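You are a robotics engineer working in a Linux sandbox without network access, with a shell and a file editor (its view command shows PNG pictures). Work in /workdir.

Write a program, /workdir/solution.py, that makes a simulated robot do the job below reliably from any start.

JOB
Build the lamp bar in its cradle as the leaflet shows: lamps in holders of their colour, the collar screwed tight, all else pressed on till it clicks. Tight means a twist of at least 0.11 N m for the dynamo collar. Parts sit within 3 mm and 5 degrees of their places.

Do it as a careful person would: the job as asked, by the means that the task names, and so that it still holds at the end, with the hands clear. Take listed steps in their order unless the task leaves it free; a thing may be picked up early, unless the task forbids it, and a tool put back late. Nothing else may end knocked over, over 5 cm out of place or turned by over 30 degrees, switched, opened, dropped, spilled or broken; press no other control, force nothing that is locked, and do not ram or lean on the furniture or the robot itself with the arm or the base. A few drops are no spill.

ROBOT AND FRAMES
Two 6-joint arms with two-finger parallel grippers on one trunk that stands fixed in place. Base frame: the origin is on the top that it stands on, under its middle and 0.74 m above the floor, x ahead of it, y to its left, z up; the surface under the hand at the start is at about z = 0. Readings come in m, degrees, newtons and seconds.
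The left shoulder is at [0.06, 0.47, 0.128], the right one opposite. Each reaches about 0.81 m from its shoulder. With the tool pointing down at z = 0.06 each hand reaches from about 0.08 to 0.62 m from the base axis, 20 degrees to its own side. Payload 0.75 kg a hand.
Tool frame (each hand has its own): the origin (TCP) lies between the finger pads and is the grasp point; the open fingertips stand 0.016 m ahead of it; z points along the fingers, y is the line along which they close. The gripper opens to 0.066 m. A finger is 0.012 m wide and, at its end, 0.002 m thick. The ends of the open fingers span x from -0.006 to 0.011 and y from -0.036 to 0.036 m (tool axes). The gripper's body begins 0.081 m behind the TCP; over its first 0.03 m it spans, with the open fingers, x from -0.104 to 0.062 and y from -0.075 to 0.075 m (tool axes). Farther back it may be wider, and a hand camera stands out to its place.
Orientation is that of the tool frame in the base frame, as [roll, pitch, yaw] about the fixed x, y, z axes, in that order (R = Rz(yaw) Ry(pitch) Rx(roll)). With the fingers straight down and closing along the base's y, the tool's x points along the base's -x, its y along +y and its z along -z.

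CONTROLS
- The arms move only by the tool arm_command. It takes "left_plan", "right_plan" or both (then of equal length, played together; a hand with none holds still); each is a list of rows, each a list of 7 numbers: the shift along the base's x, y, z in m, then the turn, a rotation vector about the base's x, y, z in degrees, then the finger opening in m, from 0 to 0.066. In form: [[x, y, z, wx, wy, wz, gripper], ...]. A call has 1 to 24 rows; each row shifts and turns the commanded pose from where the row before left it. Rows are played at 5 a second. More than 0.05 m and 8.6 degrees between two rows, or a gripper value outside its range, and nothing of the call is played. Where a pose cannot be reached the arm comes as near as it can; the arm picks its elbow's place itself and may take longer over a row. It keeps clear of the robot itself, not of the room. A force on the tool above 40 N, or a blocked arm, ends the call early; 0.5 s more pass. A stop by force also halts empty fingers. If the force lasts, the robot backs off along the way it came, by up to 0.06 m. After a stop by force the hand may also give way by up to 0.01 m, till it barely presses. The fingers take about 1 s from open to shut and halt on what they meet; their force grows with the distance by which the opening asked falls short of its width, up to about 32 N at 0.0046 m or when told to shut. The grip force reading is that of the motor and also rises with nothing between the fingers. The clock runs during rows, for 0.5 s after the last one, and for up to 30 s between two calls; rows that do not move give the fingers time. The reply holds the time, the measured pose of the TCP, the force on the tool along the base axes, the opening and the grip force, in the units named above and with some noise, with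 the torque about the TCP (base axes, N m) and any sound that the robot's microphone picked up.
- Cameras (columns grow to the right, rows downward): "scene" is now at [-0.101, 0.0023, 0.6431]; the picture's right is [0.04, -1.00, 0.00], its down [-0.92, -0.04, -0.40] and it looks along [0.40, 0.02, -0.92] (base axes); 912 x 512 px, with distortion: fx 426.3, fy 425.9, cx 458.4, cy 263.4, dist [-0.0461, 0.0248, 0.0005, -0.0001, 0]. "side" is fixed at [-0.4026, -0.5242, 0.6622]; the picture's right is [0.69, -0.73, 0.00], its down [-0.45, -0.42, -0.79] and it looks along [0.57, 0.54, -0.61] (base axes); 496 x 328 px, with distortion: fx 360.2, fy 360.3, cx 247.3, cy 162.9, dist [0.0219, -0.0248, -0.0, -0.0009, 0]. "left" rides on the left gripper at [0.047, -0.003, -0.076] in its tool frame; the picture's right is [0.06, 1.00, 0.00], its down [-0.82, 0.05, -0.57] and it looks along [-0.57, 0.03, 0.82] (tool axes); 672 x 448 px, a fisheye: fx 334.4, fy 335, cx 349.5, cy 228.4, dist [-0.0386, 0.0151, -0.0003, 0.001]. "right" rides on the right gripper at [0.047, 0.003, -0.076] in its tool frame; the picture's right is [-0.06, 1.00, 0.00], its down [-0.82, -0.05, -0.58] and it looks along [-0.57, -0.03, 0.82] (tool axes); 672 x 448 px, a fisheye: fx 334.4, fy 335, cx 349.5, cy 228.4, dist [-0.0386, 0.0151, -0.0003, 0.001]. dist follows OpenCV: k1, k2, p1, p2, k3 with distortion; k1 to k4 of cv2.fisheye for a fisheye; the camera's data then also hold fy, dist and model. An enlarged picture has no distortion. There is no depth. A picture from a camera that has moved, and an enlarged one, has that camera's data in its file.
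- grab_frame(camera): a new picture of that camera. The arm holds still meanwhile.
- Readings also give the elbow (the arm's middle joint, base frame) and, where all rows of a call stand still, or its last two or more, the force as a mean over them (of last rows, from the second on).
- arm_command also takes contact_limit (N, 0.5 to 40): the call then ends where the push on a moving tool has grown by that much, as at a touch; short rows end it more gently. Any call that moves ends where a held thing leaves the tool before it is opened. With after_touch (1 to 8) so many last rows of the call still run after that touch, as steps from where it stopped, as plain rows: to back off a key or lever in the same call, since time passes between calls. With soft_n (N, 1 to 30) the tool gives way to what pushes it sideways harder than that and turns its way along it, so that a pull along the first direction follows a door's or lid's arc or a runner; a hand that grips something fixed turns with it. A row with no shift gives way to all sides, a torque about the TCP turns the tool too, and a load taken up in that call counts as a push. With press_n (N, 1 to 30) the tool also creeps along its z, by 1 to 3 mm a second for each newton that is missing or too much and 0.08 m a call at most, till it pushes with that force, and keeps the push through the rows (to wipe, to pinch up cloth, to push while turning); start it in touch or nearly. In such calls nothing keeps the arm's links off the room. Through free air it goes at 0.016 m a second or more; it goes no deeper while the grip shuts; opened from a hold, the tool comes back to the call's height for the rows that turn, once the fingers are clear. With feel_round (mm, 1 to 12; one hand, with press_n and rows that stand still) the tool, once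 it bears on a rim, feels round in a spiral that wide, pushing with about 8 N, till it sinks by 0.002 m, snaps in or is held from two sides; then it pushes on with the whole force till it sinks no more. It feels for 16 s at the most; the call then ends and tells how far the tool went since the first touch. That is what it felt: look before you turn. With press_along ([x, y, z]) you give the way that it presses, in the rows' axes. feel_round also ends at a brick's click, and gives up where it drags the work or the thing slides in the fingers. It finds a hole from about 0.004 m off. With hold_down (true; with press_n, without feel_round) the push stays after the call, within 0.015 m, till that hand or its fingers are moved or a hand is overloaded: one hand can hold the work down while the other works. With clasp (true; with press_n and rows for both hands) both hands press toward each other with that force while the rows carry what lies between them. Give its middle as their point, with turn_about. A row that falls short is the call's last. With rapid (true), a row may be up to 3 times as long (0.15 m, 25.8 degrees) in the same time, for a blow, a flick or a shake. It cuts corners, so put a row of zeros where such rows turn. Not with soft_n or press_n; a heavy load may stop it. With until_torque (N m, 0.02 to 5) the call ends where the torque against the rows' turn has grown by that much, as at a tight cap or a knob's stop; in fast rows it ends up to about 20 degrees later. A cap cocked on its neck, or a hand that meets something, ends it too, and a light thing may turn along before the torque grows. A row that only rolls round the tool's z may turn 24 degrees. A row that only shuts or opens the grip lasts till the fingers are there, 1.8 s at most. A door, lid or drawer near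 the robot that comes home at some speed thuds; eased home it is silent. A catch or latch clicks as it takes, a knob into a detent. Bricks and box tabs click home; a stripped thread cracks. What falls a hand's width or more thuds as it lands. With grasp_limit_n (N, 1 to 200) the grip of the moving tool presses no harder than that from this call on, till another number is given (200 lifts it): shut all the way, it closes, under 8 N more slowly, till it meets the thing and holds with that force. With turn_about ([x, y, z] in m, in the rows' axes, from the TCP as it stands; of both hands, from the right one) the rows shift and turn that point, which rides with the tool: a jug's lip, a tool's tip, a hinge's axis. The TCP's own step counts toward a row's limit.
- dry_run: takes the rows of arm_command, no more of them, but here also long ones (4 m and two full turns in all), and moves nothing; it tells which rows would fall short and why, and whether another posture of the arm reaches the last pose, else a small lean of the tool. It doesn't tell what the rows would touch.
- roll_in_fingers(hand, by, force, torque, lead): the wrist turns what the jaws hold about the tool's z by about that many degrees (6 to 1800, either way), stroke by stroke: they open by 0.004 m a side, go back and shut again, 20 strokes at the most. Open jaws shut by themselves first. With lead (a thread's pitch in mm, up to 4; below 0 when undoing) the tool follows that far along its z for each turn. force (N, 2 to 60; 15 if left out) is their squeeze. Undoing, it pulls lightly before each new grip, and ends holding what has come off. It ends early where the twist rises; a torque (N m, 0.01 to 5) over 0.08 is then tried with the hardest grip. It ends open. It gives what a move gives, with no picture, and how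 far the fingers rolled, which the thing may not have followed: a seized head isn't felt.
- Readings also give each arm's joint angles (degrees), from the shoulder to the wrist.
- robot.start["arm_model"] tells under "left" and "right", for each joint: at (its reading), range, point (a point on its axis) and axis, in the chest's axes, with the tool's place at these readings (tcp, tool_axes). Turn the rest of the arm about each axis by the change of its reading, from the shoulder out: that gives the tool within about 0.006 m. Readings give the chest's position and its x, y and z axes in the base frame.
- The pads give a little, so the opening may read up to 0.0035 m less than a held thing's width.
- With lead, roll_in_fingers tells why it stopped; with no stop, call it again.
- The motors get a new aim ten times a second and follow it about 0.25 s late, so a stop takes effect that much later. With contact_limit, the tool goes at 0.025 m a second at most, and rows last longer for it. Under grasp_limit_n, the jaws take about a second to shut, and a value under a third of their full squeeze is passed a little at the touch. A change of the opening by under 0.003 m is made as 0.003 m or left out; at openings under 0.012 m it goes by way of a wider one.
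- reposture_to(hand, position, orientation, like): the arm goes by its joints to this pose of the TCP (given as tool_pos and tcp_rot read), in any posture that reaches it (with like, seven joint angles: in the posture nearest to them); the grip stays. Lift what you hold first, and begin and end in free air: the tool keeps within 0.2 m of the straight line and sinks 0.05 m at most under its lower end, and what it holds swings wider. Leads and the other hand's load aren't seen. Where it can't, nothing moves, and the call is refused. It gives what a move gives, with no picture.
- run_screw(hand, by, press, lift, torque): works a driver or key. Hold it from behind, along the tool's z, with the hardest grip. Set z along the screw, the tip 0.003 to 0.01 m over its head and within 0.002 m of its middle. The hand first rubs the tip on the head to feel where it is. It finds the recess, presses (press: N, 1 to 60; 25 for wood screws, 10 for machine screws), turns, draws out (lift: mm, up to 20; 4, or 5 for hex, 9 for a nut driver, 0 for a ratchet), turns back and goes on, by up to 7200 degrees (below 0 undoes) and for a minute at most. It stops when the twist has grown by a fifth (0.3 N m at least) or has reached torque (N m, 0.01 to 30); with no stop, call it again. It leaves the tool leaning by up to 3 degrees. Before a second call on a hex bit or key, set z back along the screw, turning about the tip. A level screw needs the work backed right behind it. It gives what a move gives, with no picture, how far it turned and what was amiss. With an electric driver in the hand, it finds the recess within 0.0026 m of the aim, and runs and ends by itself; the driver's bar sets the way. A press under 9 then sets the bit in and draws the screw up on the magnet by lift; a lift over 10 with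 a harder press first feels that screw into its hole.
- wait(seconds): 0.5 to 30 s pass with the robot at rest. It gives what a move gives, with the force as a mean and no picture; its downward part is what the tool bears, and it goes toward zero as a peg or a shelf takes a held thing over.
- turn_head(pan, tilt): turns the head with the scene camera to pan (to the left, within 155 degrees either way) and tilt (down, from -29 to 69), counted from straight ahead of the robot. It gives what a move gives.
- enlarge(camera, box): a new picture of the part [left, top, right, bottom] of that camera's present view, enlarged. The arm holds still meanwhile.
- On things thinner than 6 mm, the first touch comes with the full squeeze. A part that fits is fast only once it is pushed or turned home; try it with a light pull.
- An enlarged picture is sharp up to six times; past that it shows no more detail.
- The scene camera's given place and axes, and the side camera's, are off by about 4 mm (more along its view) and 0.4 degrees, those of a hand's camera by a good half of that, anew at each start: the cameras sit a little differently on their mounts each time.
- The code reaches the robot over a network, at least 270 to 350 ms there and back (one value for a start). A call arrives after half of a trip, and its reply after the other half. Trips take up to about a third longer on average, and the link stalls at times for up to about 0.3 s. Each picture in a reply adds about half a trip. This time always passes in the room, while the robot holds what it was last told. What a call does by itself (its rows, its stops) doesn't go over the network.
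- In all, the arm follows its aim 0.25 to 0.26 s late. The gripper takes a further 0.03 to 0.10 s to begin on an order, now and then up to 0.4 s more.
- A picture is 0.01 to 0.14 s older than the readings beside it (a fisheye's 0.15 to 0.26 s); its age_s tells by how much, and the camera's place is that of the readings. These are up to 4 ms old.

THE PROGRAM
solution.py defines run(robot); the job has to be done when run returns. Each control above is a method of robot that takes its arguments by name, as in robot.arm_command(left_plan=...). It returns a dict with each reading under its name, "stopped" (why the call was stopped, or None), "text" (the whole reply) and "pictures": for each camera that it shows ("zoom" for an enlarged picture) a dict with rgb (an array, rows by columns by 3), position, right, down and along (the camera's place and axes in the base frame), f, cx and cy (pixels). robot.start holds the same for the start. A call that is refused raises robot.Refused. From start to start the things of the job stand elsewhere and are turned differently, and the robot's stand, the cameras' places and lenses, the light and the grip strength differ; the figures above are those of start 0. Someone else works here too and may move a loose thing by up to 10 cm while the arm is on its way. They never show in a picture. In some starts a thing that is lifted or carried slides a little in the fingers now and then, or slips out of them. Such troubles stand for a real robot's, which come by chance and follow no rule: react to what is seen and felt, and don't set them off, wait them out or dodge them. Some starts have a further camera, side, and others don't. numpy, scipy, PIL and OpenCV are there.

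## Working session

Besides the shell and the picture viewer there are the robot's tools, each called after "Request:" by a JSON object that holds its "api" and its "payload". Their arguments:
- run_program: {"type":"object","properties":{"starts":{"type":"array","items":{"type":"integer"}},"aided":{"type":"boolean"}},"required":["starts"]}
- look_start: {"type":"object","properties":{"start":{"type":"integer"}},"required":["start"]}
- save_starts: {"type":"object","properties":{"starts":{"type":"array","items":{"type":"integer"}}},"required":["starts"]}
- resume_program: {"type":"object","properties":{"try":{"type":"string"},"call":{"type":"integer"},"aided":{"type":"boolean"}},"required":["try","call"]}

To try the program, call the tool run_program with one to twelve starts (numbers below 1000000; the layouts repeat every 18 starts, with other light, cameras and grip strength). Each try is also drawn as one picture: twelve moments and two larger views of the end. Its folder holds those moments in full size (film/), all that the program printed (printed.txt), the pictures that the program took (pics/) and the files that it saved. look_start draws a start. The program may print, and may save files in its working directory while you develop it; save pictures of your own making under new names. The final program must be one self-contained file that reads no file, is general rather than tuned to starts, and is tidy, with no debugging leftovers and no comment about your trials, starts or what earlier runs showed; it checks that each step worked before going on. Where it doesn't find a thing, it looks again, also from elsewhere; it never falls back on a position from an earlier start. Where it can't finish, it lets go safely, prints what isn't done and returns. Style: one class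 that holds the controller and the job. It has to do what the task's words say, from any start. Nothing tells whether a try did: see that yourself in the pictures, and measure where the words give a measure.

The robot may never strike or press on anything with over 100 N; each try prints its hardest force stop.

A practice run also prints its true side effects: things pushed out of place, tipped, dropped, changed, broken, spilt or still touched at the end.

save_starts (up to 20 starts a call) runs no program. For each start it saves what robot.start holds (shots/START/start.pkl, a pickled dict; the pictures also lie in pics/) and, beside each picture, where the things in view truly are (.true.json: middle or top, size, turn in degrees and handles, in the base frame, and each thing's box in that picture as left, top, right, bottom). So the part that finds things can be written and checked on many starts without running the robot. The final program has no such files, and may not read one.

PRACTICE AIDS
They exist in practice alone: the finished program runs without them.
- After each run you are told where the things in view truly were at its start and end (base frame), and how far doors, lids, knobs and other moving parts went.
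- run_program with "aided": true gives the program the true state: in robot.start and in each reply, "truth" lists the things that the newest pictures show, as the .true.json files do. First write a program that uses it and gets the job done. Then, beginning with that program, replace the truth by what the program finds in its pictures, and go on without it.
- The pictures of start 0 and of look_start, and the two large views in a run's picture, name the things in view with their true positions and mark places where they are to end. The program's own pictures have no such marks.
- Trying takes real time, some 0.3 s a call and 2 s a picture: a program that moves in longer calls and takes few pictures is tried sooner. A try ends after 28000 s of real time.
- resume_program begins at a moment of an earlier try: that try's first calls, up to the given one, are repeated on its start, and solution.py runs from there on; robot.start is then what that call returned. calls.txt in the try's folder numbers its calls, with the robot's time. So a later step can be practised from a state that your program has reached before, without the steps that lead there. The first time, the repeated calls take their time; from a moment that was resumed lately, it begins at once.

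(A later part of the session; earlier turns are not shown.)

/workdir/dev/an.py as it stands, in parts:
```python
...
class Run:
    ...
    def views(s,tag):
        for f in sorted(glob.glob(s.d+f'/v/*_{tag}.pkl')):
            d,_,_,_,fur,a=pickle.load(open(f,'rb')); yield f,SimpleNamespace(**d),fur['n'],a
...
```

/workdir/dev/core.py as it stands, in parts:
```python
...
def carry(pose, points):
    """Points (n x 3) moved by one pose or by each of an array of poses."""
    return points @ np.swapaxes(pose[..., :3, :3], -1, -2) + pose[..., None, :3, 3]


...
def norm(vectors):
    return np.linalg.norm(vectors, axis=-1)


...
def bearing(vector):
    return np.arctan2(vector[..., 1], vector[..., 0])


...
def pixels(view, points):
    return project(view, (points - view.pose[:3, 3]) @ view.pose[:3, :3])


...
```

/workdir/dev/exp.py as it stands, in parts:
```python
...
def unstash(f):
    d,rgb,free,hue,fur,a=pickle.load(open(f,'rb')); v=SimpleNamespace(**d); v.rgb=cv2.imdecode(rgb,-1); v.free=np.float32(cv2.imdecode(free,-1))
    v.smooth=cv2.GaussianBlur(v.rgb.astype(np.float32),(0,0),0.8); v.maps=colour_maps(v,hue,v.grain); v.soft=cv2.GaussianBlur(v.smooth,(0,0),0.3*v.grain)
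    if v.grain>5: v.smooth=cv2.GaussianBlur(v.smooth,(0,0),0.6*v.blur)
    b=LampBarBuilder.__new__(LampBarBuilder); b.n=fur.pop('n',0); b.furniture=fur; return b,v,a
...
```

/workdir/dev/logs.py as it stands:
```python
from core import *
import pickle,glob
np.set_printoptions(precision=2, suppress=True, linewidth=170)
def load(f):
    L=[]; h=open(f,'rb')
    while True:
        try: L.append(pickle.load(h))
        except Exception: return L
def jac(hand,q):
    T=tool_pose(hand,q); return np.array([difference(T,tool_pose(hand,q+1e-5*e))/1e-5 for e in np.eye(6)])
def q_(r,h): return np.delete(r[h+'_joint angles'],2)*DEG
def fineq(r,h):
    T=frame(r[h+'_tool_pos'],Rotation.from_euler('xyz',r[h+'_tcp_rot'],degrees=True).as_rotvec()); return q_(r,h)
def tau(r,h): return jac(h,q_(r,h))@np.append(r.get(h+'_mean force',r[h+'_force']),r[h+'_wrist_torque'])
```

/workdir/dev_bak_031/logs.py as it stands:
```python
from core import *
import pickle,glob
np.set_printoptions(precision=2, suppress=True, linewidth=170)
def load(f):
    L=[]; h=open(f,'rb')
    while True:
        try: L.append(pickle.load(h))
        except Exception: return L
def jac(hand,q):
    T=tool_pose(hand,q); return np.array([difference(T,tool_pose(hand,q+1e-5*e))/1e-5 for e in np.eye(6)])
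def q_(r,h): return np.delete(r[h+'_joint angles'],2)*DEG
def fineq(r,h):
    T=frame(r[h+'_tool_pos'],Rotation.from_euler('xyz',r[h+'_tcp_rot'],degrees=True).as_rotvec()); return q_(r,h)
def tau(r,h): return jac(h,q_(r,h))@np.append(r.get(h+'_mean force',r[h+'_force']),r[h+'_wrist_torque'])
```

View /workdir/runs/032_start0/film.png

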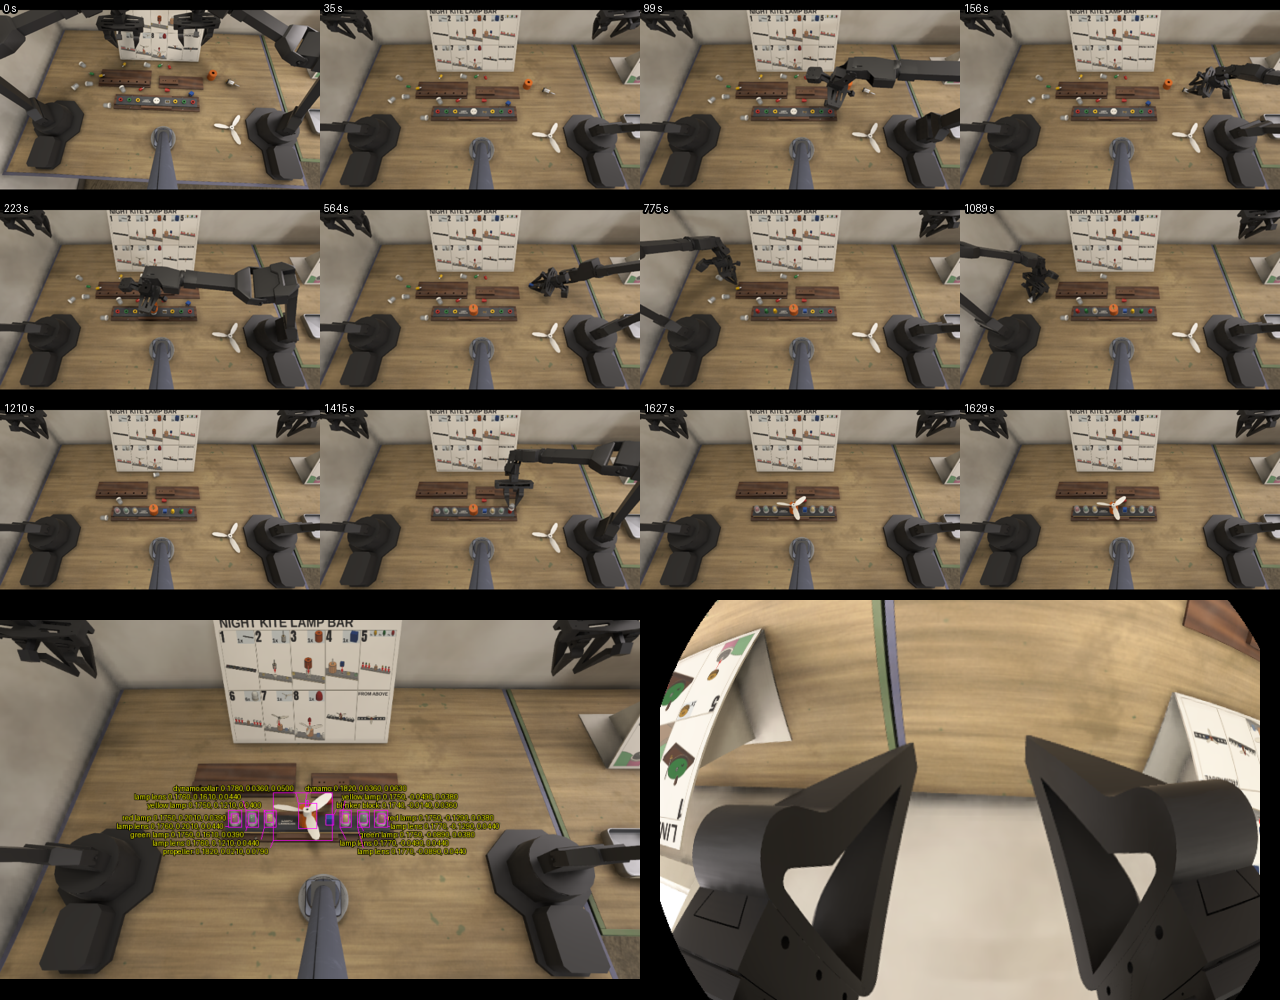

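```bash
cd /workdir/runs/032_start0; awk '/CHECKPOINT s15/,0' trace.txt | grep -v -E "found" | cut -c1-150 | grep -v " lower " | awk '{ if ($2=="bear") print $1,$2,$3,$4,$5,$6,$7,$8,$9,$10,$11,$12,$13,$14,$15,$16,$17,$18,$19; else print }' | head -150; grep -c found trace.txt
```

```text
CHECKPOINT s15 629
  cpu 209
  1433 == propeller [  65.8 -298.4    0.1] right 1.801 lean 0 cam top 16  False
  #119 sight right propeller [ 0.1  0.3 -0.1  0.   0.  -2.7] 1.56
  1445 down [-0.4 -0.  -0.9] [-1.3 -0.2  2.9]
  1448 shut 16.6 [-0.7 -0.5 -1.1]
  1449 bring 0.489 [76.8 34.8 63.4  2.9 80.5 47.6]
  #120 seat [-0.49 -0.67 -0.86  0.16  0.51  0.17] 0.42
  #121 seat [-0.07  0.5  -0.   -0.   -0.   -0.09] 0.33
  #122 hold right propeller [ 0.5  0.9  2.8 -0.   0.7  0. ] [ 0.07 -0.13  0.  ]
  1452 try 0 0 [ 0.9  0.4 -0. ]
1462 bear 1 90.567 [ 0.2 -0.3 -0.6 0.2 0.1 -0.1] [2.1 6.3 1.6] 16.6    
1463 bear 1 89.261 [ 0.2 -0. 2.7 0.6 -0.2 0.1] [ 0.6 2.9 11.8] 16.6   
1464 bear 4 89.165 [ 0.3 0. 3.9 0.5 -0.2 0.2] [-2.1 -6.3 5.7] 16.6    
  1466 bring 0.455 [77.1 34.5 64.4  2.2 79.5 48. ]
  #124 seat [ 1.29 -1.08 -0.48 -0.09  0.42  0.12] 0.27
  #125 seat [ 1.76 -0.29 -0.06  0.    0.    0.07] 0.19
  #126 hold right propeller [ 0.   0.1  0.4 -2.   3.6 -0.5] [ 0.18 -0.31  0.  ]
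  1468 try 0 0 [ 0.9  0.4 -0. ]
1476 bear 1 94.555 [ 1. -0.3 0.3 -0.1 -0.2 -0.3] [ 1. -0.1 2.9] 16.6   
1477 bear 1 88.632 [-0.1 -1.1 -1.9 -0.4 -0.1 0. ] [-0.6 0.2 2.3] 16.6    
1478 bear 1 81.033 [-1.1 -1.7 -3.6 -0.4 0. 0.2] [-0.8 1.3 2.2] 16.6     
1480 bear 1 74.863 [-1.4 -2. -2.2 -0.2 0.2 0.3] [1.1 0.3 4.4] 16.6     
1481 bear 1 74.857 [-1.3 -1.6 4. -0.2 0.2 0.3] [-3.2 -9.3 4.8] 16.6     
1482 bear 7 74.297 [-0.3 -0.5 3.4 0.1 -0.2 0. ] [-2.2 -2.5 12.3] 16.6    
1484 bear 12 74.186 [-0.3 -0.5 3.9 0.4 -0.2 0. ] [-1.6 -1.8 17.1] 16.6    
1485 bear 17 74.185 [-0.3 -0.4 4. 0.4 -0.2 0. ] [-1.2 -5.4 19.1] 16.6    
1486 bear 23 73.606 [ 0.1 -0.6 3.4 -0.2 0. -0.1] [-1.9 -9.1 23.9] 16.6    
1487 bear 29 71.796 [ 1.1 -0.6 2.2 -0.2 -0.1 -0.1] [-0.2 3. 37.8] 17.4    
1489 bear 31 71.533 [ 1.4 -0.6 3.7 0.1 -0.2 -0.5] [ 0.9 1.4 34.5] 17.4   
1491 bear 31 71.58 [ 2.1 -0.5 4. 0.3 -0.9 0.5] [-0.5 -4. 31.6] 17.4 pop   
1492 bear 31 71.638 [ 2.5 -0.6 4.1 0.3 -0.1 -0.5] [-0.4 -4.2 31.2] 17.4 pop   
1495 bear 31 71.191 [ 2.8 -0.3 3.6 0.4 -1. 0. ] [ 1.9 7.2 29.2] 17.4 pop 
1497 bear 31 71.352 [ 2.4 -1.2 4.2 0.4 -0.1 -0.4] [-1.2 -7.1 29. ] 17.4 pop  
1499 bear 31 71.492 [ 2.8 -0.9 4.1 0.4 -0.5 -0.5] [ 2.3 7.4 29. ] 17.8 pop 
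  1502 bring 0.322 [78.4 32.2 68.5 -1.1 75.1 49.6]
  #128 seat [ 0.43 -0.72  0.64  0.17 -0.02  0.7 ] 0.2
  #129 seat [ 1.8  -0.72 -0.13  0.    0.    0.01] 0.18
  #130 hold right propeller [ 0.7  0.7 -2.5 -6.8 14.7 -4.4] [ 0.12 -0.2   0.  ]
  1503 bring 0.415 [ 68.7  30.4  73.8  24.4  71.1 -91.4]
  #132 seat [ 0.82 -1.45  0.19  0.66 -0.18 -0.12] 0.14
  #133 seat [ 1.8  -0.54  0.03  0.    0.   -0.  ] 0.21
  #134 hold right propeller [ 0.1 -1.4  0.5 -1.1 -2.1 -0.2] [0.2  0.43 0.02]
  1514 try 1.8 0 [-0.9  0.5 -0. ]
1522 bear 1 91.481 [ 0.2 -0.3 -1.5 -0.1 -0.1 0.2] [ 0. -0.4 1.5] 16.6   
1523 bear 1 82.957 [-0.6 -2.2 -4.5 -0.1 0.1 0.2] [0.8 2. 0.9] 16.6     
1524 bear 1 78.921 [ 0.2 -0.1 -0. 0.1 -0.1 -0.2] [-0.3 -3.8 -0.2] 16.6    
1526 bear 1 72.779 [-0.2 -1.4 -2.1 -0.3 0.1 -0.1] [2.6 2. 4.9] 16.6     
1527 bear 1 72.668 [-0.2 -1.1 3.9 0.3 0.3 -0. ] [ 2.5 1.2 11.5] 16.6   
1528 bear 7 72.653 [-0.2 -1. 4. 0.4 0.1 -0.1] [-1. -6.2 13. ] 16.6    
1529 bear 12 72.547 [-0.2 -0.8 3.9 0. -0.1 0.4] [-2.4 -9.2 16.1] 16.6     
1531 bear 17 72.544 [-0.2 -0.6 4. 0.2 -0.1 0.2] [ 1.9 -0.3 25.4] 16.6    
1532 bear 23 72.322 [ 0. -0.6 3.8 0.3 -0. 0. ] [ 3.7 3.6 31. ] 16.6 
1533 bear 29 71.958 [ 0.3 -0.6 3.6 0.3 -0.2 -0. ] [-0.9 -2.2 31.8] 16.6   
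1535 bear 31 71.644 [ 0.7 -0.6 3.7 0.2 -0.6 -0.1] [-3. -5.4 28.8] 17.0    
1537 bear 31 69.548 [ 4.3 -1. 1.9 0.4 -1. 0.3] [ 4.9 8.8 26.9] 17.4   
1538 bear 31 69.383 [ 4.5 -1.1 2.9 0.5 -1.1 -0.1] [ 2.5 2.7 31.3] 17.8   
1540 bear 31 68.925 [ 5.5 -1.9 2.4 0.2 -1.1 -0.5] [-0.6 -3.9 29.9] 17.8    
1542 bear 31 69.337 [ 4.9 -2.3 2.9 0.3 -0.5 -0.2] [ 2.6 4.5 34.4] 17.4   
1544 bear 31 69.649 [ 5.2 -2.2 3.2 0.1 -1.1 0. ] [ 3.6 5.8 29.4] 17.4  
1546 bear 31 68.751 [ 5. -2.8 2.3 -0.1 -1. 0. ] [ 0.5 -7.7 28.4] 17.0  
  1549 bring 0.426 [ 67.8  30.7  74.   27.   71.  -93.4]
  #136 seat [ 0.2  -1.85  0.59  0.77 -0.18 -0.45] 0.13
  #137 seat [ 1.82 -0.21  0.01  0.    0.    0.01] 0.19
  #138 hold right propeller [-1.7  0.7  2.1  5.3 11.8  1.3] [0.15 0.32 0.02]
  1550 bring 0.538 [ 73.   30.7  71.6  12.8  71.8 -82.9]
  #140 seat [ 0.13 -0.27 -0.65 -0.49  0.33 -0.48] 0.14
  #141 seat [ 1.78 -0.07  0.04  0.    0.   -0.  ] 0.19
  #142 hold right propeller [-3.9  2.5 -4.5  2.5  5.8  1. ] [0.31 0.64 0.04]
  1558 bring 0.351 [ 75.3  30.7  70.    6.   73.8 -78. ]
  #144 seat [-1.07 -2.16  0.19 -0.01 -0.05 -0.46] 0.2
  #145 seat [ 1.75  0.03  0.11  0.    0.   -0.01] 0.21
  #146 hold right propeller [ 1.9 -1.3  2.6 -0.5 -2.9  0.2] [-0.02 -0.03 -0.  ]
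  1565 try -1.8 0 [-0.8  0.6 -0. ]
1574 bear 1 89.33 [-1. -0.2 -2.1 -0.5 0.2 0.1] [-0.8 -1.6 2. ] 16.6    
1575 bear 1 86.408 [-0.7 0.9 1.1 -0. 0.2 0.1] [0.8 4. 0.3] 16.6     
1576 bear 1 83.086 [ 0.7 0.4 0.7 -0.1 -0.2 0.1] [1.6 7.1 0.2] 16.6    
1577 bear 1 79.076 [ 0.1 -0.5 -0. 0.1 -0.2 -0.1] [2.1 7.9 0.3] 16.6    
1579 bear 1 74.26 [-1.3 -0.3 -0.8 -0. 0.2 -0. ] [-0.9 -0.9 1. ] 16.6   
1580 bear 1 71.356 [-0.8 0. 1.1 0.1 0.1 0.1] [-1.5 -1.3 4.4] 16.6     
1581 bear 1 71.353 [-0.8 0.1 4. 0.1 0.1 0.1] [-1.2 0. 8.7] 16.6     
1582 bear 7 71.142 [-0.7 0.2 3.8 0.3 0. 0.1] [ 0.4 -0.2 15.7] 16.6    
1583 bear 12 70.293 [ 0.6 -0.4 3.2 0.2 -0.2 -0.1] [-0.4 -2.9 17.1] 16.6    
1584 bear 17 70.06 [ 0.6 -0.4 3.4 0.2 -0.1 0.1] [ 0.9 0.1 24.4] 16.6   
1586 bear 23 69.968 [ 0.7 -0.3 3.3 0.3 -0. 0.1] [-0.7 -4.2 26.5] 16.6    
1587 bear 29 69.582 [ 0.6 -0.2 2.9 0.3 -0.3 0.1] [ 1.2 1.4 33.4] 16.6   
1588 bear 31 69.083 [ 1. -0.2 2.4 -0.1 -0.3 -0. ] [-2. -7. 27.7] 16.6   
1590 bear 31 68.76 [ 1.3 0.8 2.1 0.3 -1.1 1.6] [ 2.5 8.1 26.3] 17.0 snap  
  1590 seated [ 2.8 -0.2  0.1  0.3 -1.1 -1.4] [-0.8  0.6 -0. ]
CHECKPOINT s16 732
  cpu 240
  1595 == cap [241.9  -3.5   9.1] right 4.46 lean 90 cam top 16 endwise [  55.7 -172.5    9. ]
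  #148 sight right cap [ 3.3  0.1  0.2 -0.   0.   3. ] 0.76
cap: the cap is not where it was
  #149 inseat scene cap [-0.4 -1.9 -1.8 -0.1 -1.8 -0. ] 0.62
Not done: cap
20
```

```bash
cd /workdir/dev; python - <<'E'
from an import *
R=Run('032_start0')
for n,e in R.L.items():
    r=e[3]
    if 'clock' in r and 1448<r['clock']<1600 and e[1]=='arm_command':
        T={t['name']:t for t in r.get('truth',[])}
        p=T.get('propeller'); d=T.get('dynamo'); bl=T.get('blinker block')
        f=lambda t:(np.round(np.array(t['centre'])*1000,1).tolist(),t['tilt'],t.get('turn',t.get('yaw'))) if t else None
        print(n,r['clock'],f(p),f(d),r['right_force'],round(r['right_gripper_width']*1000,1))
print(p)
E
```

```text
638 1449.3 ([46.0, -299.0, 47.0], 10, -67.0) ([170.0, 37.0, 60.0], 0, -91.0) [-1.4, 0.9, -3.1] 16.6
639 1452.5 ([153.0, 40.0, 124.0], 10, -87.0) ([170.0, 37.0, 60.0], 0, -91.0) [-1.4, -5.1, -0.6] 16.6
643 1459.2 ([156.0, 37.0, 106.0], 9, -87.0) ([170.0, 37.0, 60.0], 0, -91.0) [2.5, 10.0, 1.1] 16.6
644 1460.3 ([155.0, 37.0, 106.0], 9, -87.0) ([170.0, 37.0, 60.0], 0, -91.0) [2.5, 9.7, 0.9] 16.6
645 1461.5 ([155.0, 37.0, 101.0], 9, -87.0) ([170.0, 36.0, 60.0], 0, -91.0) [2.1, 6.3, 1.6] 16.6
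646 1463.0 ([155.0, 37.0, 100.0], 8, -87.0) ([170.0, 36.0, 60.0], 0, -91.0) [0.6, 2.9, 11.8] 16.6
647 1464.0 ([155.0, 37.0, 99.0], 8, -87.0) ([170.0, 36.0, 60.0], 0, -91.0) [-2.1, -6.3, 5.7] 16.6
648 1465.0 ([155.0, 37.0, 99.0], 8, -87.0) ([170.0, 36.0, 60.0], 0, -91.0) [1.2, 6.0, 4.9] 16.6
649 1466.5 ([155.0, 37.0, 116.0], 8, -87.0) ([182.0, 36.0, 64.0], 20, -90.0) [-0.2, 0.7, -2.6] 16.6
650 1467.9 ([156.0, 37.0, 120.0], 8, -87.0) ([182.0, 36.0, 63.0], 15, -91.0) [-1.5, -8.0, -1.8] 16.6
654 1474.6 ([157.0, 36.0, 107.0], 5, -86.0) ([182.0, 36.0, 63.0], 15, -91.0) [1.8, 8.3, 0.3] 16.6
655 1476.0 ([157.0, 36.0, 104.0], 5, -87.0) ([182.0, 36.0, 63.0], 15, -91.0) [1.0, -0.1, 2.9] 16.6
656 1477.1 ([156.0, 35.0, 98.0], 5, -86.0) ([182.0, 36.0, 63.0], 15, -91.0) [-0.6, 0.2, 2.3] 16.6
657 1478.3 ([155.0, 35.0, 90.0], 5, -86.0) ([182.0, 36.0, 63.0], 15, -91.0) [-0.8, 1.3, 2.2] 16.6
658 1479.6 ([155.0, 35.0, 84.0], 5, -86.0) ([182.0, 36.0, 63.0], 15, -91.0) [1.1, 0.3, 4.4] 16.6
659 1480.7 ([155.0, 35.0, 84.0], 5, -86.0) ([182.0, 36.0, 63.0], 15, -91.0) [-3.2, -9.3, 4.8] 16.6
660 1482.2 ([156.0, 36.0, 85.0], 9, -87.0) ([182.0, 37.0, 63.0], 15, -91.0) [-2.2, -2.5, 12.3] 16.6
661 1483.5 ([156.0, 36.0, 85.0], 9, -87.0) ([182.0, 37.0, 63.0], 15, -91.0) [-1.6, -1.8, 17.1] 16.6
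662 1484.6 ([156.0, 36.0, 85.0], 9, -87.0) ([182.0, 37.0, 63.0], 15, -91.0) [-1.2, -5.4, 19.1] 16.6
663 1485.9 ([156.0, 36.0, 85.0], 11, -87.0) ([182.0, 37.0, 63.0], 15, -91.0) [-1.9, -9.1, 23.9] 16.6
664 1487.3 ([157.0, 36.0, 85.0], 15, -88.0) ([182.0, 37.0, 63.0], 15, -91.0) [-0.2, 3.0, 37.8] 17.4
665 1488.9 ([157.0, 35.0, 85.0], 15, -85.0) ([182.0, 37.0, 63.0], 15, -91.0) [0.9, 1.4, 34.5] 17.4
666 1490.9 ([158.0, 36.0, 85.0], 16, -89.0) ([182.0, 37.0, 63.0], 16, -90.0) [-0.5, -4.0, 31.6] 17.4
667 1492.5 ([159.0, 36.0, 86.0], 19, -87.0) ([182.0, 36.0, 63.0], 16, -90.0) [-0.4, -4.2, 31.2] 17.4
668 1494.8 ([158.0, 35.0, 85.0], 15, -86.0) ([182.0, 37.0, 63.0], 16, -90.0) [1.9, 7.2, 29.2] 17.4
669 1496.7 ([158.0, 36.0, 85.0], 15, -86.0) ([182.0, 36.0, 63.0], 16, -90.0) [-1.2, -7.1, 29.0] 17.4
670 1498.7 ([159.0, 35.0, 87.0], 19, -86.0) ([183.0, 37.0, 63.0], 16, -90.0) [2.3, 7.4, 29.0] 17.8
671 1500.2 ([159.0, 34.0, 87.0], 19, -86.0) ([182.0, 36.0, 63.0], 16, -90.0) [-0.1, 1.0, 0.6] 17.4
672 1501.6 ([159.0, 32.0, 123.0], 19, -85.0) ([182.0, 36.0, 63.0], 15, -90.0) [0.2, 1.5, -1.8] 16.6
673 1503.0 ([156.0, 36.0, 123.0], 18, -85.0) ([182.0, 36.0, 63.0], 15, -90.0) [-1.0, -6.0, -2.8] 16.6
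677 1514.0 ([180.0, 21.0, 118.0], 3, 39.0) ([182.0, 36.0, 63.0], 15, -90.0) [-1.9, -2.9, -0.2] 16.6
681 1520.0 ([180.0, 24.0, 112.0], 1, 38.0) ([182.0, 36.0, 63.0], 15, -90.0) [0.0, -0.4, 2.4] 16.6
682 1521.0 ([179.0, 23.0, 107.0], 1, 39.0) ([182.0, 36.0, 63.0], 15, -90.0) [0.5, 1.2, 1.8] 16.6
683 1522.0 ([179.0, 24.0, 102.0], 1, 39.0) ([182.0, 36.0, 63.0], 15, -90.0) [0.0, -0.4, 1.5] 16.6
684 1523.3 ([178.0, 22.0, 93.0], 1, 39.0) ([182.0, 36.0, 63.0], 15, -90.0) [0.8, 2.0, 0.9] 16.6
685 1524.5 ([179.0, 24.0, 89.0], 1, 39.0) ([182.0, 36.0, 63.0], 15, -90.0) [-0.3, -3.8, -0.2] 16.6
686 1525.7 ([179.0, 23.0, 83.0], 1, 39.0) ([182.0, 36.0, 63.0], 15, -90.0) [2.6, 2.0, 4.9] 16.6
687 1527.0 ([179.0, 23.0, 83.0], 1, 39.0) ([182.0, 36.0, 63.0], 15, -90.0) [2.5, 1.2, 11.5] 16.6
688 1528.0 ([179.0, 23.0, 83.0], 1, 39.0) ([182.0, 36.0, 63.0], 15, -90.0) [-1.0, -6.2, 13.0] 16.6
689 1529.3 ([179.0, 23.0, 83.0], 1, 39.0) ([182.0, 36.0, 63.0], 15, -90.0) [-2.4, -9.2, 16.1] 16.6
690 1530.8 ([179.0, 24.0, 83.0], 0, 39.0) ([182.0, 36.0, 63.0], 15, -90.0) [1.9, -0.3, 25.4] 16.6
691 1532.0 ([179.0, 24.0, 82.0], 2, 39.0) ([182.0, 36.0, 63.0], 15, -90.0) [3.7, 3.6, 31.0] 16.6
692 1533.0 ([179.0, 24.0, 82.0], 3, 39.0) ([182.0, 36.0, 63.0], 15, -90.0) [-0.9, -2.2, 31.8] 16.6
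693 1534.6 ([180.0, 24.0, 82.0], 4, 41.0) ([182.0, 36.0, 63.0], 15, -90.0) [-3.0, -5.4, 28.8] 17.0
694 1536.7 ([181.0, 23.0, 79.0], 15, 38.0) ([182.0, 36.0, 63.0], 16, -90.0) [4.9, 8.8, 26.9] 17.4
695 1537.9 ([180.0, 23.0, 79.0], 15, 38.0) ([182.0, 36.0, 63.0], 16, -90.0) [2.5, 2.7, 31.3] 17.8
696 1539.6 ([181.0, 23.0, 79.0], 15, 38.0) ([182.0, 36.0, 63.0], 16, -90.0) [-0.6, -3.9, 29.9] 17.8
697 1541.6 ([181.0, 22.0, 78.0], 18, 39.0) ([182.0, 36.0, 63.0], 16, -90.0) [2.6, 4.5, 34.4] 17.4
698 1543.7 ([180.0, 22.0, 79.0], 14, 38.0) ([182.0, 35.0, 63.0], 16, -90.0) [3.6, 5.8, 29.4] 17.4
699 1545.9 ([181.0, 23.0, 79.0], 15, 39.0) ([182.0, 36.0, 63.0], 16, -90.0) [0.5, -7.7, 28.4] 17.0
700 1547.5 ([181.0, 23.0, 79.0], 15, 39.0) ([183.0, 36.0, 63.0], 16, -90.0) [1.9, 3.1, 0.0] 16.6
701 1549.0 ([181.0, 22.0, 117.0], 15, 38.0) ([182.0, 36.0, 63.0], 15, -90.0) [0.4, 0.6, -3.7] 16.6
702 1550.5 ([175.0, 23.0, 118.0], 15, 39.0) ([182.0, 36.0, 63.0], 15, -90.0) [3.1, 8.0, 0.3] 16.6
706 1557.5 ([178.0, 21.0, 119.0], 2, 37.0) ([182.0, 36.0, 63.0], 15, -90.0) [-1.8, -6.3, -1.8] 16.6
710 1564.7 ([181.0, 20.0, 126.0], 4, 36.0) ([182.0, 36.0, 63.0], 15, -90.0) [-1.7, -4.5, 0.5] 16.6
714 1571.6 ([182.0, 17.0, 111.0], 2, 35.0) ([182.0, 36.0, 63.0], 15, -90.0) [0.9, 0.7, 1.7] 16.6
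715 1572.6 ([180.0, 18.0, 108.0], 2, 35.0) ([182.0, 36.0, 63.0], 15, -90.0) [0.1, -3.0, 0.6] 16.6
716 1573.8 ([180.0, 20.0, 102.0], 2, 35.0) ([182.0, 36.0, 63.0], 15, -90.0) [-0.8, -1.6, 2.0] 16.6
717 1575.1 ([180.0, 21.0, 99.0], 2, 35.0) ([182.0, 36.0, 63.0], 15, -90.0) [0.8, 4.0, 0.3] 16.6
718 1576.2 ([181.0, 20.0, 96.0], 2, 35.0) ([182.0, 36.0, 63.0], 15, -90.0) [1.6, 7.1, 0.2] 16.6
719 1577.2 ([181.0, 19.0, 91.0], 2, 35.0) ([182.0, 36.0, 63.0], 15, -90.0) [2.1, 7.9, 0.3] 16.6
720 1578.6 ([179.0, 19.0, 87.0], 2, 35.0) ([182.0, 36.0, 63.0], 15, -90.0) [-0.9, -0.9, 1.0] 16.6
721 1579.8 ([180.0, 20.0, 84.0], 2, 35.0) ([182.0, 36.0, 63.0], 16, -90.0) [-1.5, -1.3, 4.4] 16.6
722 1580.8 ([180.0, 20.0, 84.0], 2, 35.0) ([182.0, 36.0, 63.0], 16, -90.0) [-1.2, 0.0, 8.7] 16.6
723 1582.0 ([180.0, 20.0, 83.0], 1, 35.0) ([182.0, 36.0, 63.0], 16, -90.0) [0.4, -0.2, 15.7] 16.6
724 1583.3 ([181.0, 20.0, 81.0], 5, 37.0) ([183.0, 36.0, 63.0], 17, -90.0) [-0.4, -2.9, 17.1] 16.6
725 1584.5 ([181.0, 20.0, 81.0], 6, 37.0) ([183.0, 36.0, 63.0], 17, -90.0) [0.9, 0.1, 24.4] 16.6
726 1585.7 ([181.0, 20.0, 81.0], 6, 37.0) ([183.0, 36.0, 63.0], 17, -90.0) [-0.7, -4.2, 26.5] 16.6
727 1586.9 ([181.0, 20.0, 81.0], 7, 37.0) ([183.0, 36.0, 63.0], 17, -90.0) [1.2, 1.4, 33.4] 16.6
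728 1588.4 ([181.0, 20.0, 80.0], 8, 39.0) ([183.0, 36.0, 63.0], 17, -90.0) [-2.0, -7.0, 27.7] 16.6
729 1590.4 ([181.0, 20.0, 80.0], 9, 37.0) ([183.0, 36.0, 63.0], 17, -90.0) [2.5, 8.1, 26.3] 17.0
730 1592.0 ([180.0, 21.0, 80.0], 9, 37.0) ([182.0, 36.0, 63.0], 16, -90.0) [1.6, 5.9, 3.1] 17.0
731 1593.2 ([182.0, 22.0, 79.0], 15, 45.0) ([182.0, 36.0, 63.0], 15, -90.0) [0.9, 1.3, 0.2] 25.9
732 1594.7 ([182.0, 21.0, 79.0], 15, 45.0) ([182.0, 36.0, 63.0], 15, -90.0) [0.9, 0.6, -3.0] 25.9
{'name': 'propeller', 'centre': [0.182, 0.021, 0.079], 'size': [0.133, 0.119, 0.016], 'yaw': 45.0, 'tilt': 15, 'foot_top_z': [0.048, 0.11]}
```

View /workdir/runs/032_start0/t3.png

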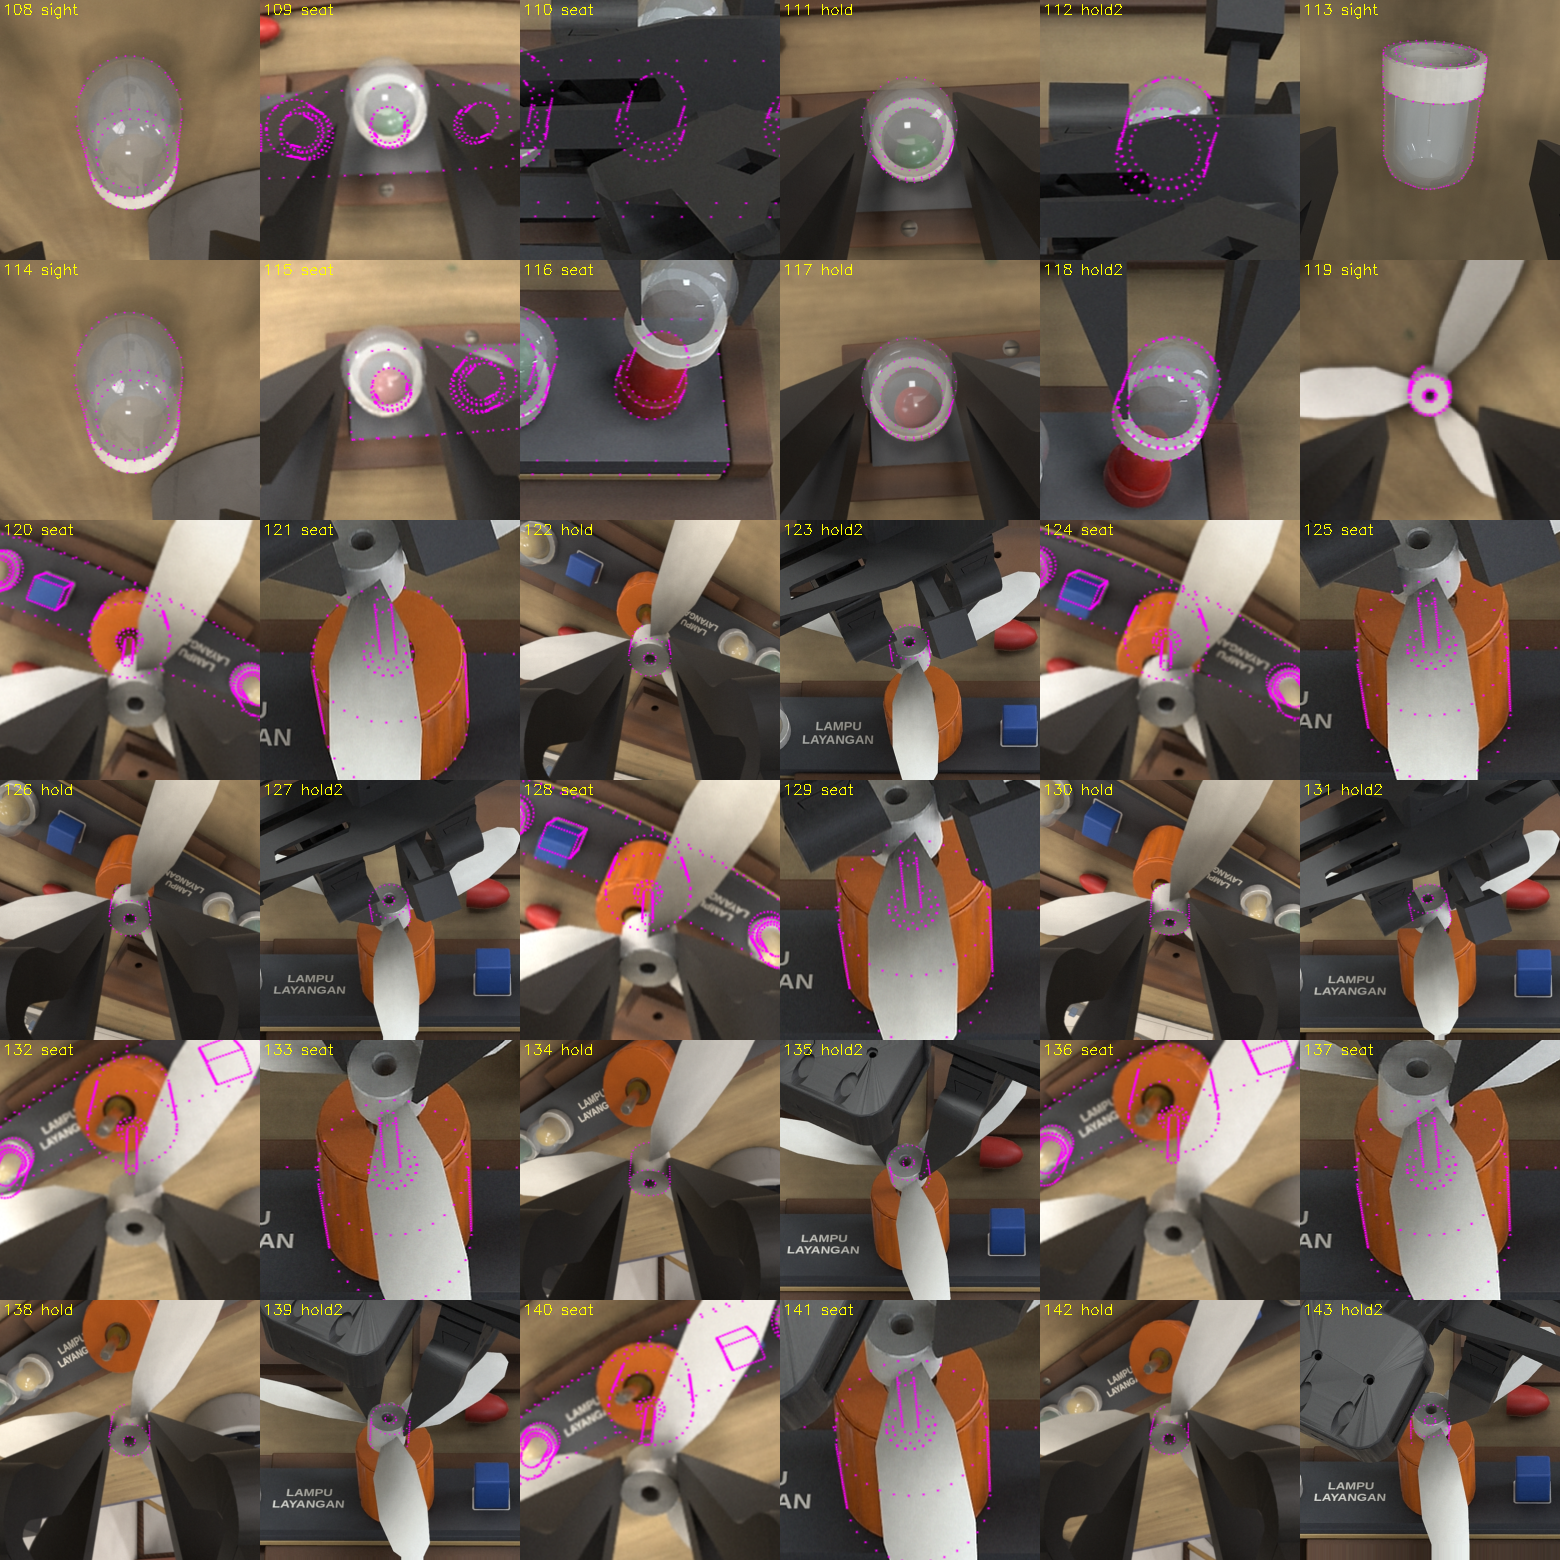

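```bash
cd /workdir/dev; python - <<'E'
from an import *
for d in ['032_start0','032_start3','032_start4','032_start5']:
  R=Run(d); n0=pickle.load(open(R.d+'/s15.ck','rb'))[0]; n1=pickle.load(open(R.d+'/s16.ck','rb'))[0]; print(d,n0,n1); last=None
  for n in range(n0,min(n1,n0+11 if d[-1]=='0' else 9999)):
    e=R.L[n]; r=e[3]
    if 'clock' in r and e[1]=='arm_command':
        T={t['name']:t for t in r.get('truth',[])}
        p=T.get('propeller'); h='left' if 'left_plan' in e[2] else 'right'
        if not p: continue
        tool=R.tool(n,h); c=carry(R.g,np.array([p['centre']]))[0]
        if norm(tool[:3,3]-c)>0.05: continue
        print(n,r['clock'],(c*1000).round(0),p['tilt'],p['yaw'],'tool',(tool[:3,3]*1000).round(1),'lean %.0f'%(np.arccos(-tool[2,2])/DEG),'hd %.0f'%(bearing(tool[:3,0])/DEG),r[h+'_force'][2],round(r[h+'_gripper_width']*1000,1),e[4].partition('heard')[2][:7])
E
```

```text
032_start0 629 732
633 1442.9 [  51. -303.    8.] 0 -71.0 tool [  68.3 -297.9   41.8] lean 0 hd -130 2.2 32.2 
634 1444.0 [  51. -303.    8.] 0 -71.0 tool [  66.6 -296.3   38.6] lean 0 hd -130 2.3 32.2 
635 1445.2 [  51. -303.   10.] 4 -71.0 tool [  67.9 -296.2   27.9] lean 0 hd -130 2.9 32.2 
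636 1446.2 [  51. -303.   11.] 7 -70.0 tool [  68.1 -295.8   27.5] lean 0 hd -130 0.0 32.2 
637 1447.8 [  51. -302.   12.] 10 -67.0 tool [  68.2 -295.7   28.1] lean 0 hd -130 3.2 16.6 
638 1449.3 [  50. -302.   47.] 10 -67.0 tool [  67.1 -294.9   63.3] lean 0 hd -130 -3.1 16.6 
639 1452.5 [158.  37. 124.] 10 -87.0 tool [175.   37.  138.9] lean 0 hd -150 -0.6 16.6 
032_start3 566 600
569 1229.6 [ 224. -315.    8.] 0 -87.0 tool [ 244.7 -313.9   41.6] lean 0 hd -143 2.5 32.8 
570 1230.9 [ 225. -315.   12.] 9 -87.0 tool [ 244.5 -314.1   27.3] lean 0 hd -143 3.8 33.1 
571 1231.9 [ 225. -315.   12.] 9 -87.0 tool [ 244.4 -314.2   27.4] lean 0 hd -143 -1.1 32.8 
572 1233.5 [ 224. -315.   12.] 10 -84.0 tool [ 245.2 -313.6   28.1] lean 0 hd -143 2.2 16.8 
573 1234.9 [ 225. -315.   46.] 10 -84.0 tool [ 245.8 -313.2   62.6] lean 0 hd -143 -3.2 16.8 
574 1238.4 [250.  37. 121.] 10 -91.0 tool [269.4  36.4 136.2] lean 0 hd -150 -3.5 16.8 
578 1245.5 [248.  36. 121.] 2 -87.0 tool [264.9  35.6 138.7] lean 8 hd -146 0.6 16.8 
582 1252.7 [252.  39. 120.] 3 -88.0 tool [269.1  38.8 137.8] lean 7 hd -147 -3.4 16.8 
586 1259.0 [252.  37. 103.] 2 -88.0 tool [269.2  37.  120.9] lean 8 hd -147 1.0 16.8 
587 1260.2 [251.  38. 106.] 2 -88.0 tool [268.2  37.8 123.5] lean 8 hd -147 -0.8 16.8 
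588 1261.4 [251.  37. 103.] 2 -88.0 tool [268.6  37.  120.6] lean 7 hd -147 0.5 16.8 
589 1262.7 [253.  36. 101.] 2 -88.0 tool [270.2  36.4 118.7] lean 8 hd -147 -1.3 16.8 
590 1264.1 [252.  36.  95.] 2 -88.0 tool [269.7  36.1 112.3] lean 8 hd -147 3.1 16.8 
591 1265.3 [252.  36.  90.] 2 -88.0 tool [269.4  36.4 107.9] lean 8 hd -147 6.2 16.8 
592 1266.4 [252.  36.  88.] 2 -88.0 tool [269.3  36.1 106. ] lean 8 hd -147 7.1 16.8 
593 1267.4 [252.  36.  87.] 2 -88.0 tool [269.5  36.2 104.8] lean 8 hd -147 8.4 16.8 
594 1268.7 [252.  36.  78.] 0 -88.0 tool [269.   36.1  95.9] lean 8 hd -147 10.8 16.8 
595 1270.0 [252.  36.  77.] 0 -88.0 tool [268.9  35.9  95.9] lean 8 hd -147 12.3 16.8 
596 1271.4 [252.  36.  77.] 0 -88.0 tool [269.2  36.4  95.7] lean 8 hd -147 16.4 16.8 
597 1272.9 [252.  36.  76.] 0 -88.0 tool [269.1  36.3  94.6] lean 8 hd -147 27.2 16.8 : snap
598 1274.4 [252.  36.  76.] 0 -88.0 tool [269.   36.3  94.9] lean 8 hd -147 0.2 16.8 
599 1275.6 [252.  36.  76.] 0 -88.0 tool [268.8  36.8  95.1] lean 8 hd -147 -1.0 25.7 
032_start4 651 700
671 1613.5 [ 230. -341.    8.] 0 -82.0 tool [ 246.5 -336.7   39.2] lean 0 hd -139 1.8 32.4 
672 1614.5 [ 230. -341.    8.] 0 -82.0 tool [ 245.8 -339.4   37.3] lean 1 hd -139 0.9 32.4 
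673 1615.6 [ 230. -341.    8.] 0 -82.0 tool [ 250.3 -339.2   38.8] lean 0 hd -139 -3.2 32.4 
674 1617.1 [ 230. -342.   11.] 6 -82.0 tool [ 248.1 -339.5   28.2] lean 0 hd -139 2.4 32.5 
675 1618.1 [ 230. -342.   11.] 7 -82.0 tool [ 247.8 -339.8   27.9] lean 0 hd -138 -1.0 32.5 
676 1619.5 [ 231. -342.   11.] 7 -78.0 tool [ 248.3 -340.2   28.5] lean 0 hd -138 2.5 16.6 
677 1621.0 [ 230. -342.   47.] 7 -78.0 tool [ 247.7 -340.1   64.7] lean 0 hd -138 -4.1 16.6 
678 1624.5 [150.  38. 119.] 7 -89.0 tool [167.   36.7 135.1] lean 1 hd -149 -2.8 16.6 
682 1631.1 [156.  39. 110.] 5 -89.0 tool [171.9  37.  126.4] lean 2 hd -149 0.9 16.6 
683 1632.2 [153.  39. 110.] 6 -90.0 tool [168.9  37.1 126.3] lean 1 hd -150 -2.1 16.6 
684 1633.4 [154.  40. 106.] 5 -89.0 tool [170.5  38.8 122.5] lean 2 hd -150 0.8 16.6 
685 1634.5 [154.  40. 103.] 5 -89.0 tool [170.   38.4 120. ] lean 2 hd -149 2.2 16.6 
686 1635.8 [154.  40. 101.] 6 -89.0 tool [170.4  38.5 117.4] lean 2 hd -149 2.2 16.6 
687 1637.0 [154.  40.  98.] 6 -89.0 tool [170.4  38.9 114.2] lean 2 hd -149 7.6 16.6 
688 1638.1 [154.  40.  97.] 6 -89.0 tool [170.5  38.9 114. ] lean 2 hd -149 11.4 16.6 
689 1639.3 [154.  40.  97.] 5 -90.0 tool [170.3  38.6 113.6] lean 2 hd -150 13.1 16.6 
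690 1640.6 [154.  40.  97.] 5 -89.0 tool [170.3  38.7 113.2] lean 2 hd -150 17.6 16.6 
691 1641.8 [154.  40.  96.] 5 -89.0 tool [170.1  38.9 112.8] lean 2 hd -149 22.0 16.6 
692 1643.1 [154.  40.  96.] 5 -89.0 tool [170.   38.9 112.4] lean 2 hd -149 33.3 16.6 
693 1644.4 [154.  40.  95.] 5 -89.0 tool [170.   38.8 112.1] lean 2 hd -149 35.9 16.6 
694 1645.8 [154.  40.  95.] 4 -86.0 tool [170.   38.8 111.7] lean 2 hd -147 36.3 16.6 
695 1647.9 [154.  41.  93.] 4 -92.0 tool [169.6  38.4 110.6] lean 2 hd -152 31.3 16.6 
696 1649.5 [154.  40.  93.] 4 -89.0 tool [170.7  39.  110. ] lean 1 hd -149 30.0 16.6 
697 1651.8 [154.  39.  76.] 0 -88.0 tool [168.3  37.5  94.1] lean 5 hd -149 16.4 16.6 : snap
698 1653.0 [154.  39.  76.] 0 -88.0 tool [168.6  37.6  94.2] lean 5 hd -149 -1.4 16.6 
699 1654.3 [155.  39.  76.] 0 -88.0 tool [168.8  38.7  94.8] lean 5 hd -149 -0.7 25.6 
032_start5 590 646
610 1299.9 [ 252. -362.    8.] 0 -100.0 tool [ 271.9 -366.9   40.3] lean 0 hd 173 2.1 32.8 
611 1301.1 [ 252. -362.    9.] 6 -100.0 tool [ 271.2 -366.8   27.5] lean 0 hd 173 2.6 32.8 
612 1302.3 [ 252. -362.    9.] 7 -100.0 tool [ 271.1 -367.3   27.4] lean 0 hd 173 -0.4 32.8 
613 1303.7 [ 253. -361.    8.] 3 -100.0 tool [ 271.9 -366.    28.1] lean 0 hd 173 -0.1 16.6 
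614 1305.2 [ 255. -362.   44.] 3 -100.0 tool [ 273.4 -367.3   64.4] lean 1 hd 173 -3.0 16.6 
615 1308.6 [254.  34. 118.] 3 -92.0 tool [272.2  31.6 136.3] lean 0 hd -180 -2.0 16.6 
619 1315.0 [257.  34. 109.] 3 -92.0 tool [276.4  30.4 126.9] lean 2 hd 180 2.2 16.6 
620 1316.0 [256.  33. 110.] 2 -92.0 tool [275.2  30.4 127.5] lean 3 hd -180 0.7 16.6 
621 1317.2 [255.  34. 112.] 2 -92.0 tool [273.7  31.4 129.5] lean 2 hd -179 -2.1 16.6 
622 1318.4 [254.  35. 104.] 2 -92.0 tool [273.2  31.6 121.8] lean 3 hd -180 8.6 16.6 
623 1319.7 [254.  35. 104.] 2 -92.0 tool [273.4  31.5 121.8] lean 3 hd -180 10.2 16.6 
624 1321.0 [254.  34. 104.] 2 -92.0 tool [273.3  31.3 121.7] lean 3 hd -179 9.6 16.6 
625 1322.2 [254.  35. 103.] 2 -92.0 tool [273.3  31.8 121.6] lean 3 hd -179 2.2 16.6 
626 1323.4 [254.  34. 118.] 2 -91.0 tool [272.9  30.7 136. ] lean 3 hd -179 -2.2 16.6 
627 1324.9 [257.  33. 124.] 2 -92.0 tool [275.5  29.5 142. ] lean 2 hd -180 -2.1 16.6 
631 1332.1 [256.  33. 107.] 3 -92.0 tool [275.   29.7 125.3] lean 3 hd -179 1.1 16.6 
632 1333.1 [256.  34. 103.] 3 -92.0 tool [275.4  30.7 121. ] lean 4 hd -179 1.6 16.6 
633 1334.1 [256.  34. 102.] 3 -92.0 tool [275.5  30.9 119.7] lean 4 hd -179 0.7 16.6 
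634 1335.3 [256.  34.  95.] 2 -92.0 tool [275.2  30.4 112.9] lean 4 hd -179 -1.8 16.6 
635 1336.6 [256.  34.  90.] 2 -92.0 tool [275.1  30.7 108.2] lean 4 hd -179 4.1 16.6 
636 1337.8 [256.  34.  87.] 2 -91.0 tool [275.3  30.7 104.8] lean 4 hd -179 6.2 16.6 
637 1339.0 [256.  34.  79.] 1 -92.0 tool [275.3  30.5  97.3] lean 4 hd -179 2.5 16.6 
638 1340.2 [256.  34.  78.] 0 -92.0 tool [275.1  30.5  96. ] lean 4 hd -179 5.4 16.6 
639 1341.6 [256.  34.  78.] 0 -92.0 tool [275.4  31.   95.8] lean 4 hd -179 7.3 16.6 
640 1342.9 [256.  34.  77.] 0 -91.0 tool [275.2  30.7  95.8] lean 4 hd -179 11.8 16.6 
641 1344.3 [256.  34.  77.] 0 -91.0 tool [275.4  31.   95.6] lean 3 hd -179 17.3 16.6 
642 1345.6 [256.  34.  77.] 0 -91.0 tool [275.6  31.2  95.4] lean 4 hd -179 25.7 16.6 
643 1347.0 [256.  34.  76.] 0 -91.0 tool [275.7  30.9  94.2] lean 4 hd -179 34.0 16.6 : snap
644 1348.6 [256.  34.  77.] 0 -91.0 tool [275.1  30.7  95.1] lean 4 hd -179 -3.1 16.6 
645 1350.7 [256.  34.  76.] 0 -91.0 tool [275.2  31.   95.1] lean 4 hd -179 -0.6 25.5 
```

```bash
cd /workdir/dev; python - <<'E'
from an import *
ims=[]
for d in ['032_start0','032_start3','032_start4','032_start5']:
  R=Run(d)
  for tag in ['found','sight']:
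    for f,v,n,a in R.views(tag):
      if a[0]=='propeller' and a[3]>1.1:
        b,v,a=unstash(f); u=pixels(v,a[1][:3,3]+8*MM*EZ); r=int(v.grain*55)
        print(f,v.rgb.shape,v.grain, n)
        ims.append(cv2.resize(cv2.getRectSubPix(v.rgb,(2*r,2*r),tuple(map(float,u))),(400,400))); break
cv2.imwrite('/tmp/p.png',np.vstack([np.hstack(ims[0::2]),np.hstack(ims[1::2])])[...,::-1])
E
```

```text
/workdir/runs/032_start0/v/001_found.pkl (514, 912, 3) 2.7538111716450304 12
/workdir/runs/032_start0/v/119_sight.pkl (672, 672, 3) 1.6163422165518753 632
/workdir/runs/032_start3/v/002_found.pkl (514, 912, 3) 2.750100694641138 13
/workdir/runs/032_start3/v/111_sight.pkl (672, 672, 3) 1.636726118195671 568
/workdir/runs/032_start4/v/001_found.pkl (514, 912, 3) 2.5295196849934882 12
/workdir/runs/032_start4/v/124_sight.pkl (672, 672, 3) 1.370428527089175 670
/workdir/runs/032_start5/v/001_found.pkl (514, 912, 3) 2.737631175237795 12
/workdir/runs/032_start5/v/120_sight.pkl (672, 672, 3) 1.5676879725258517 609
```

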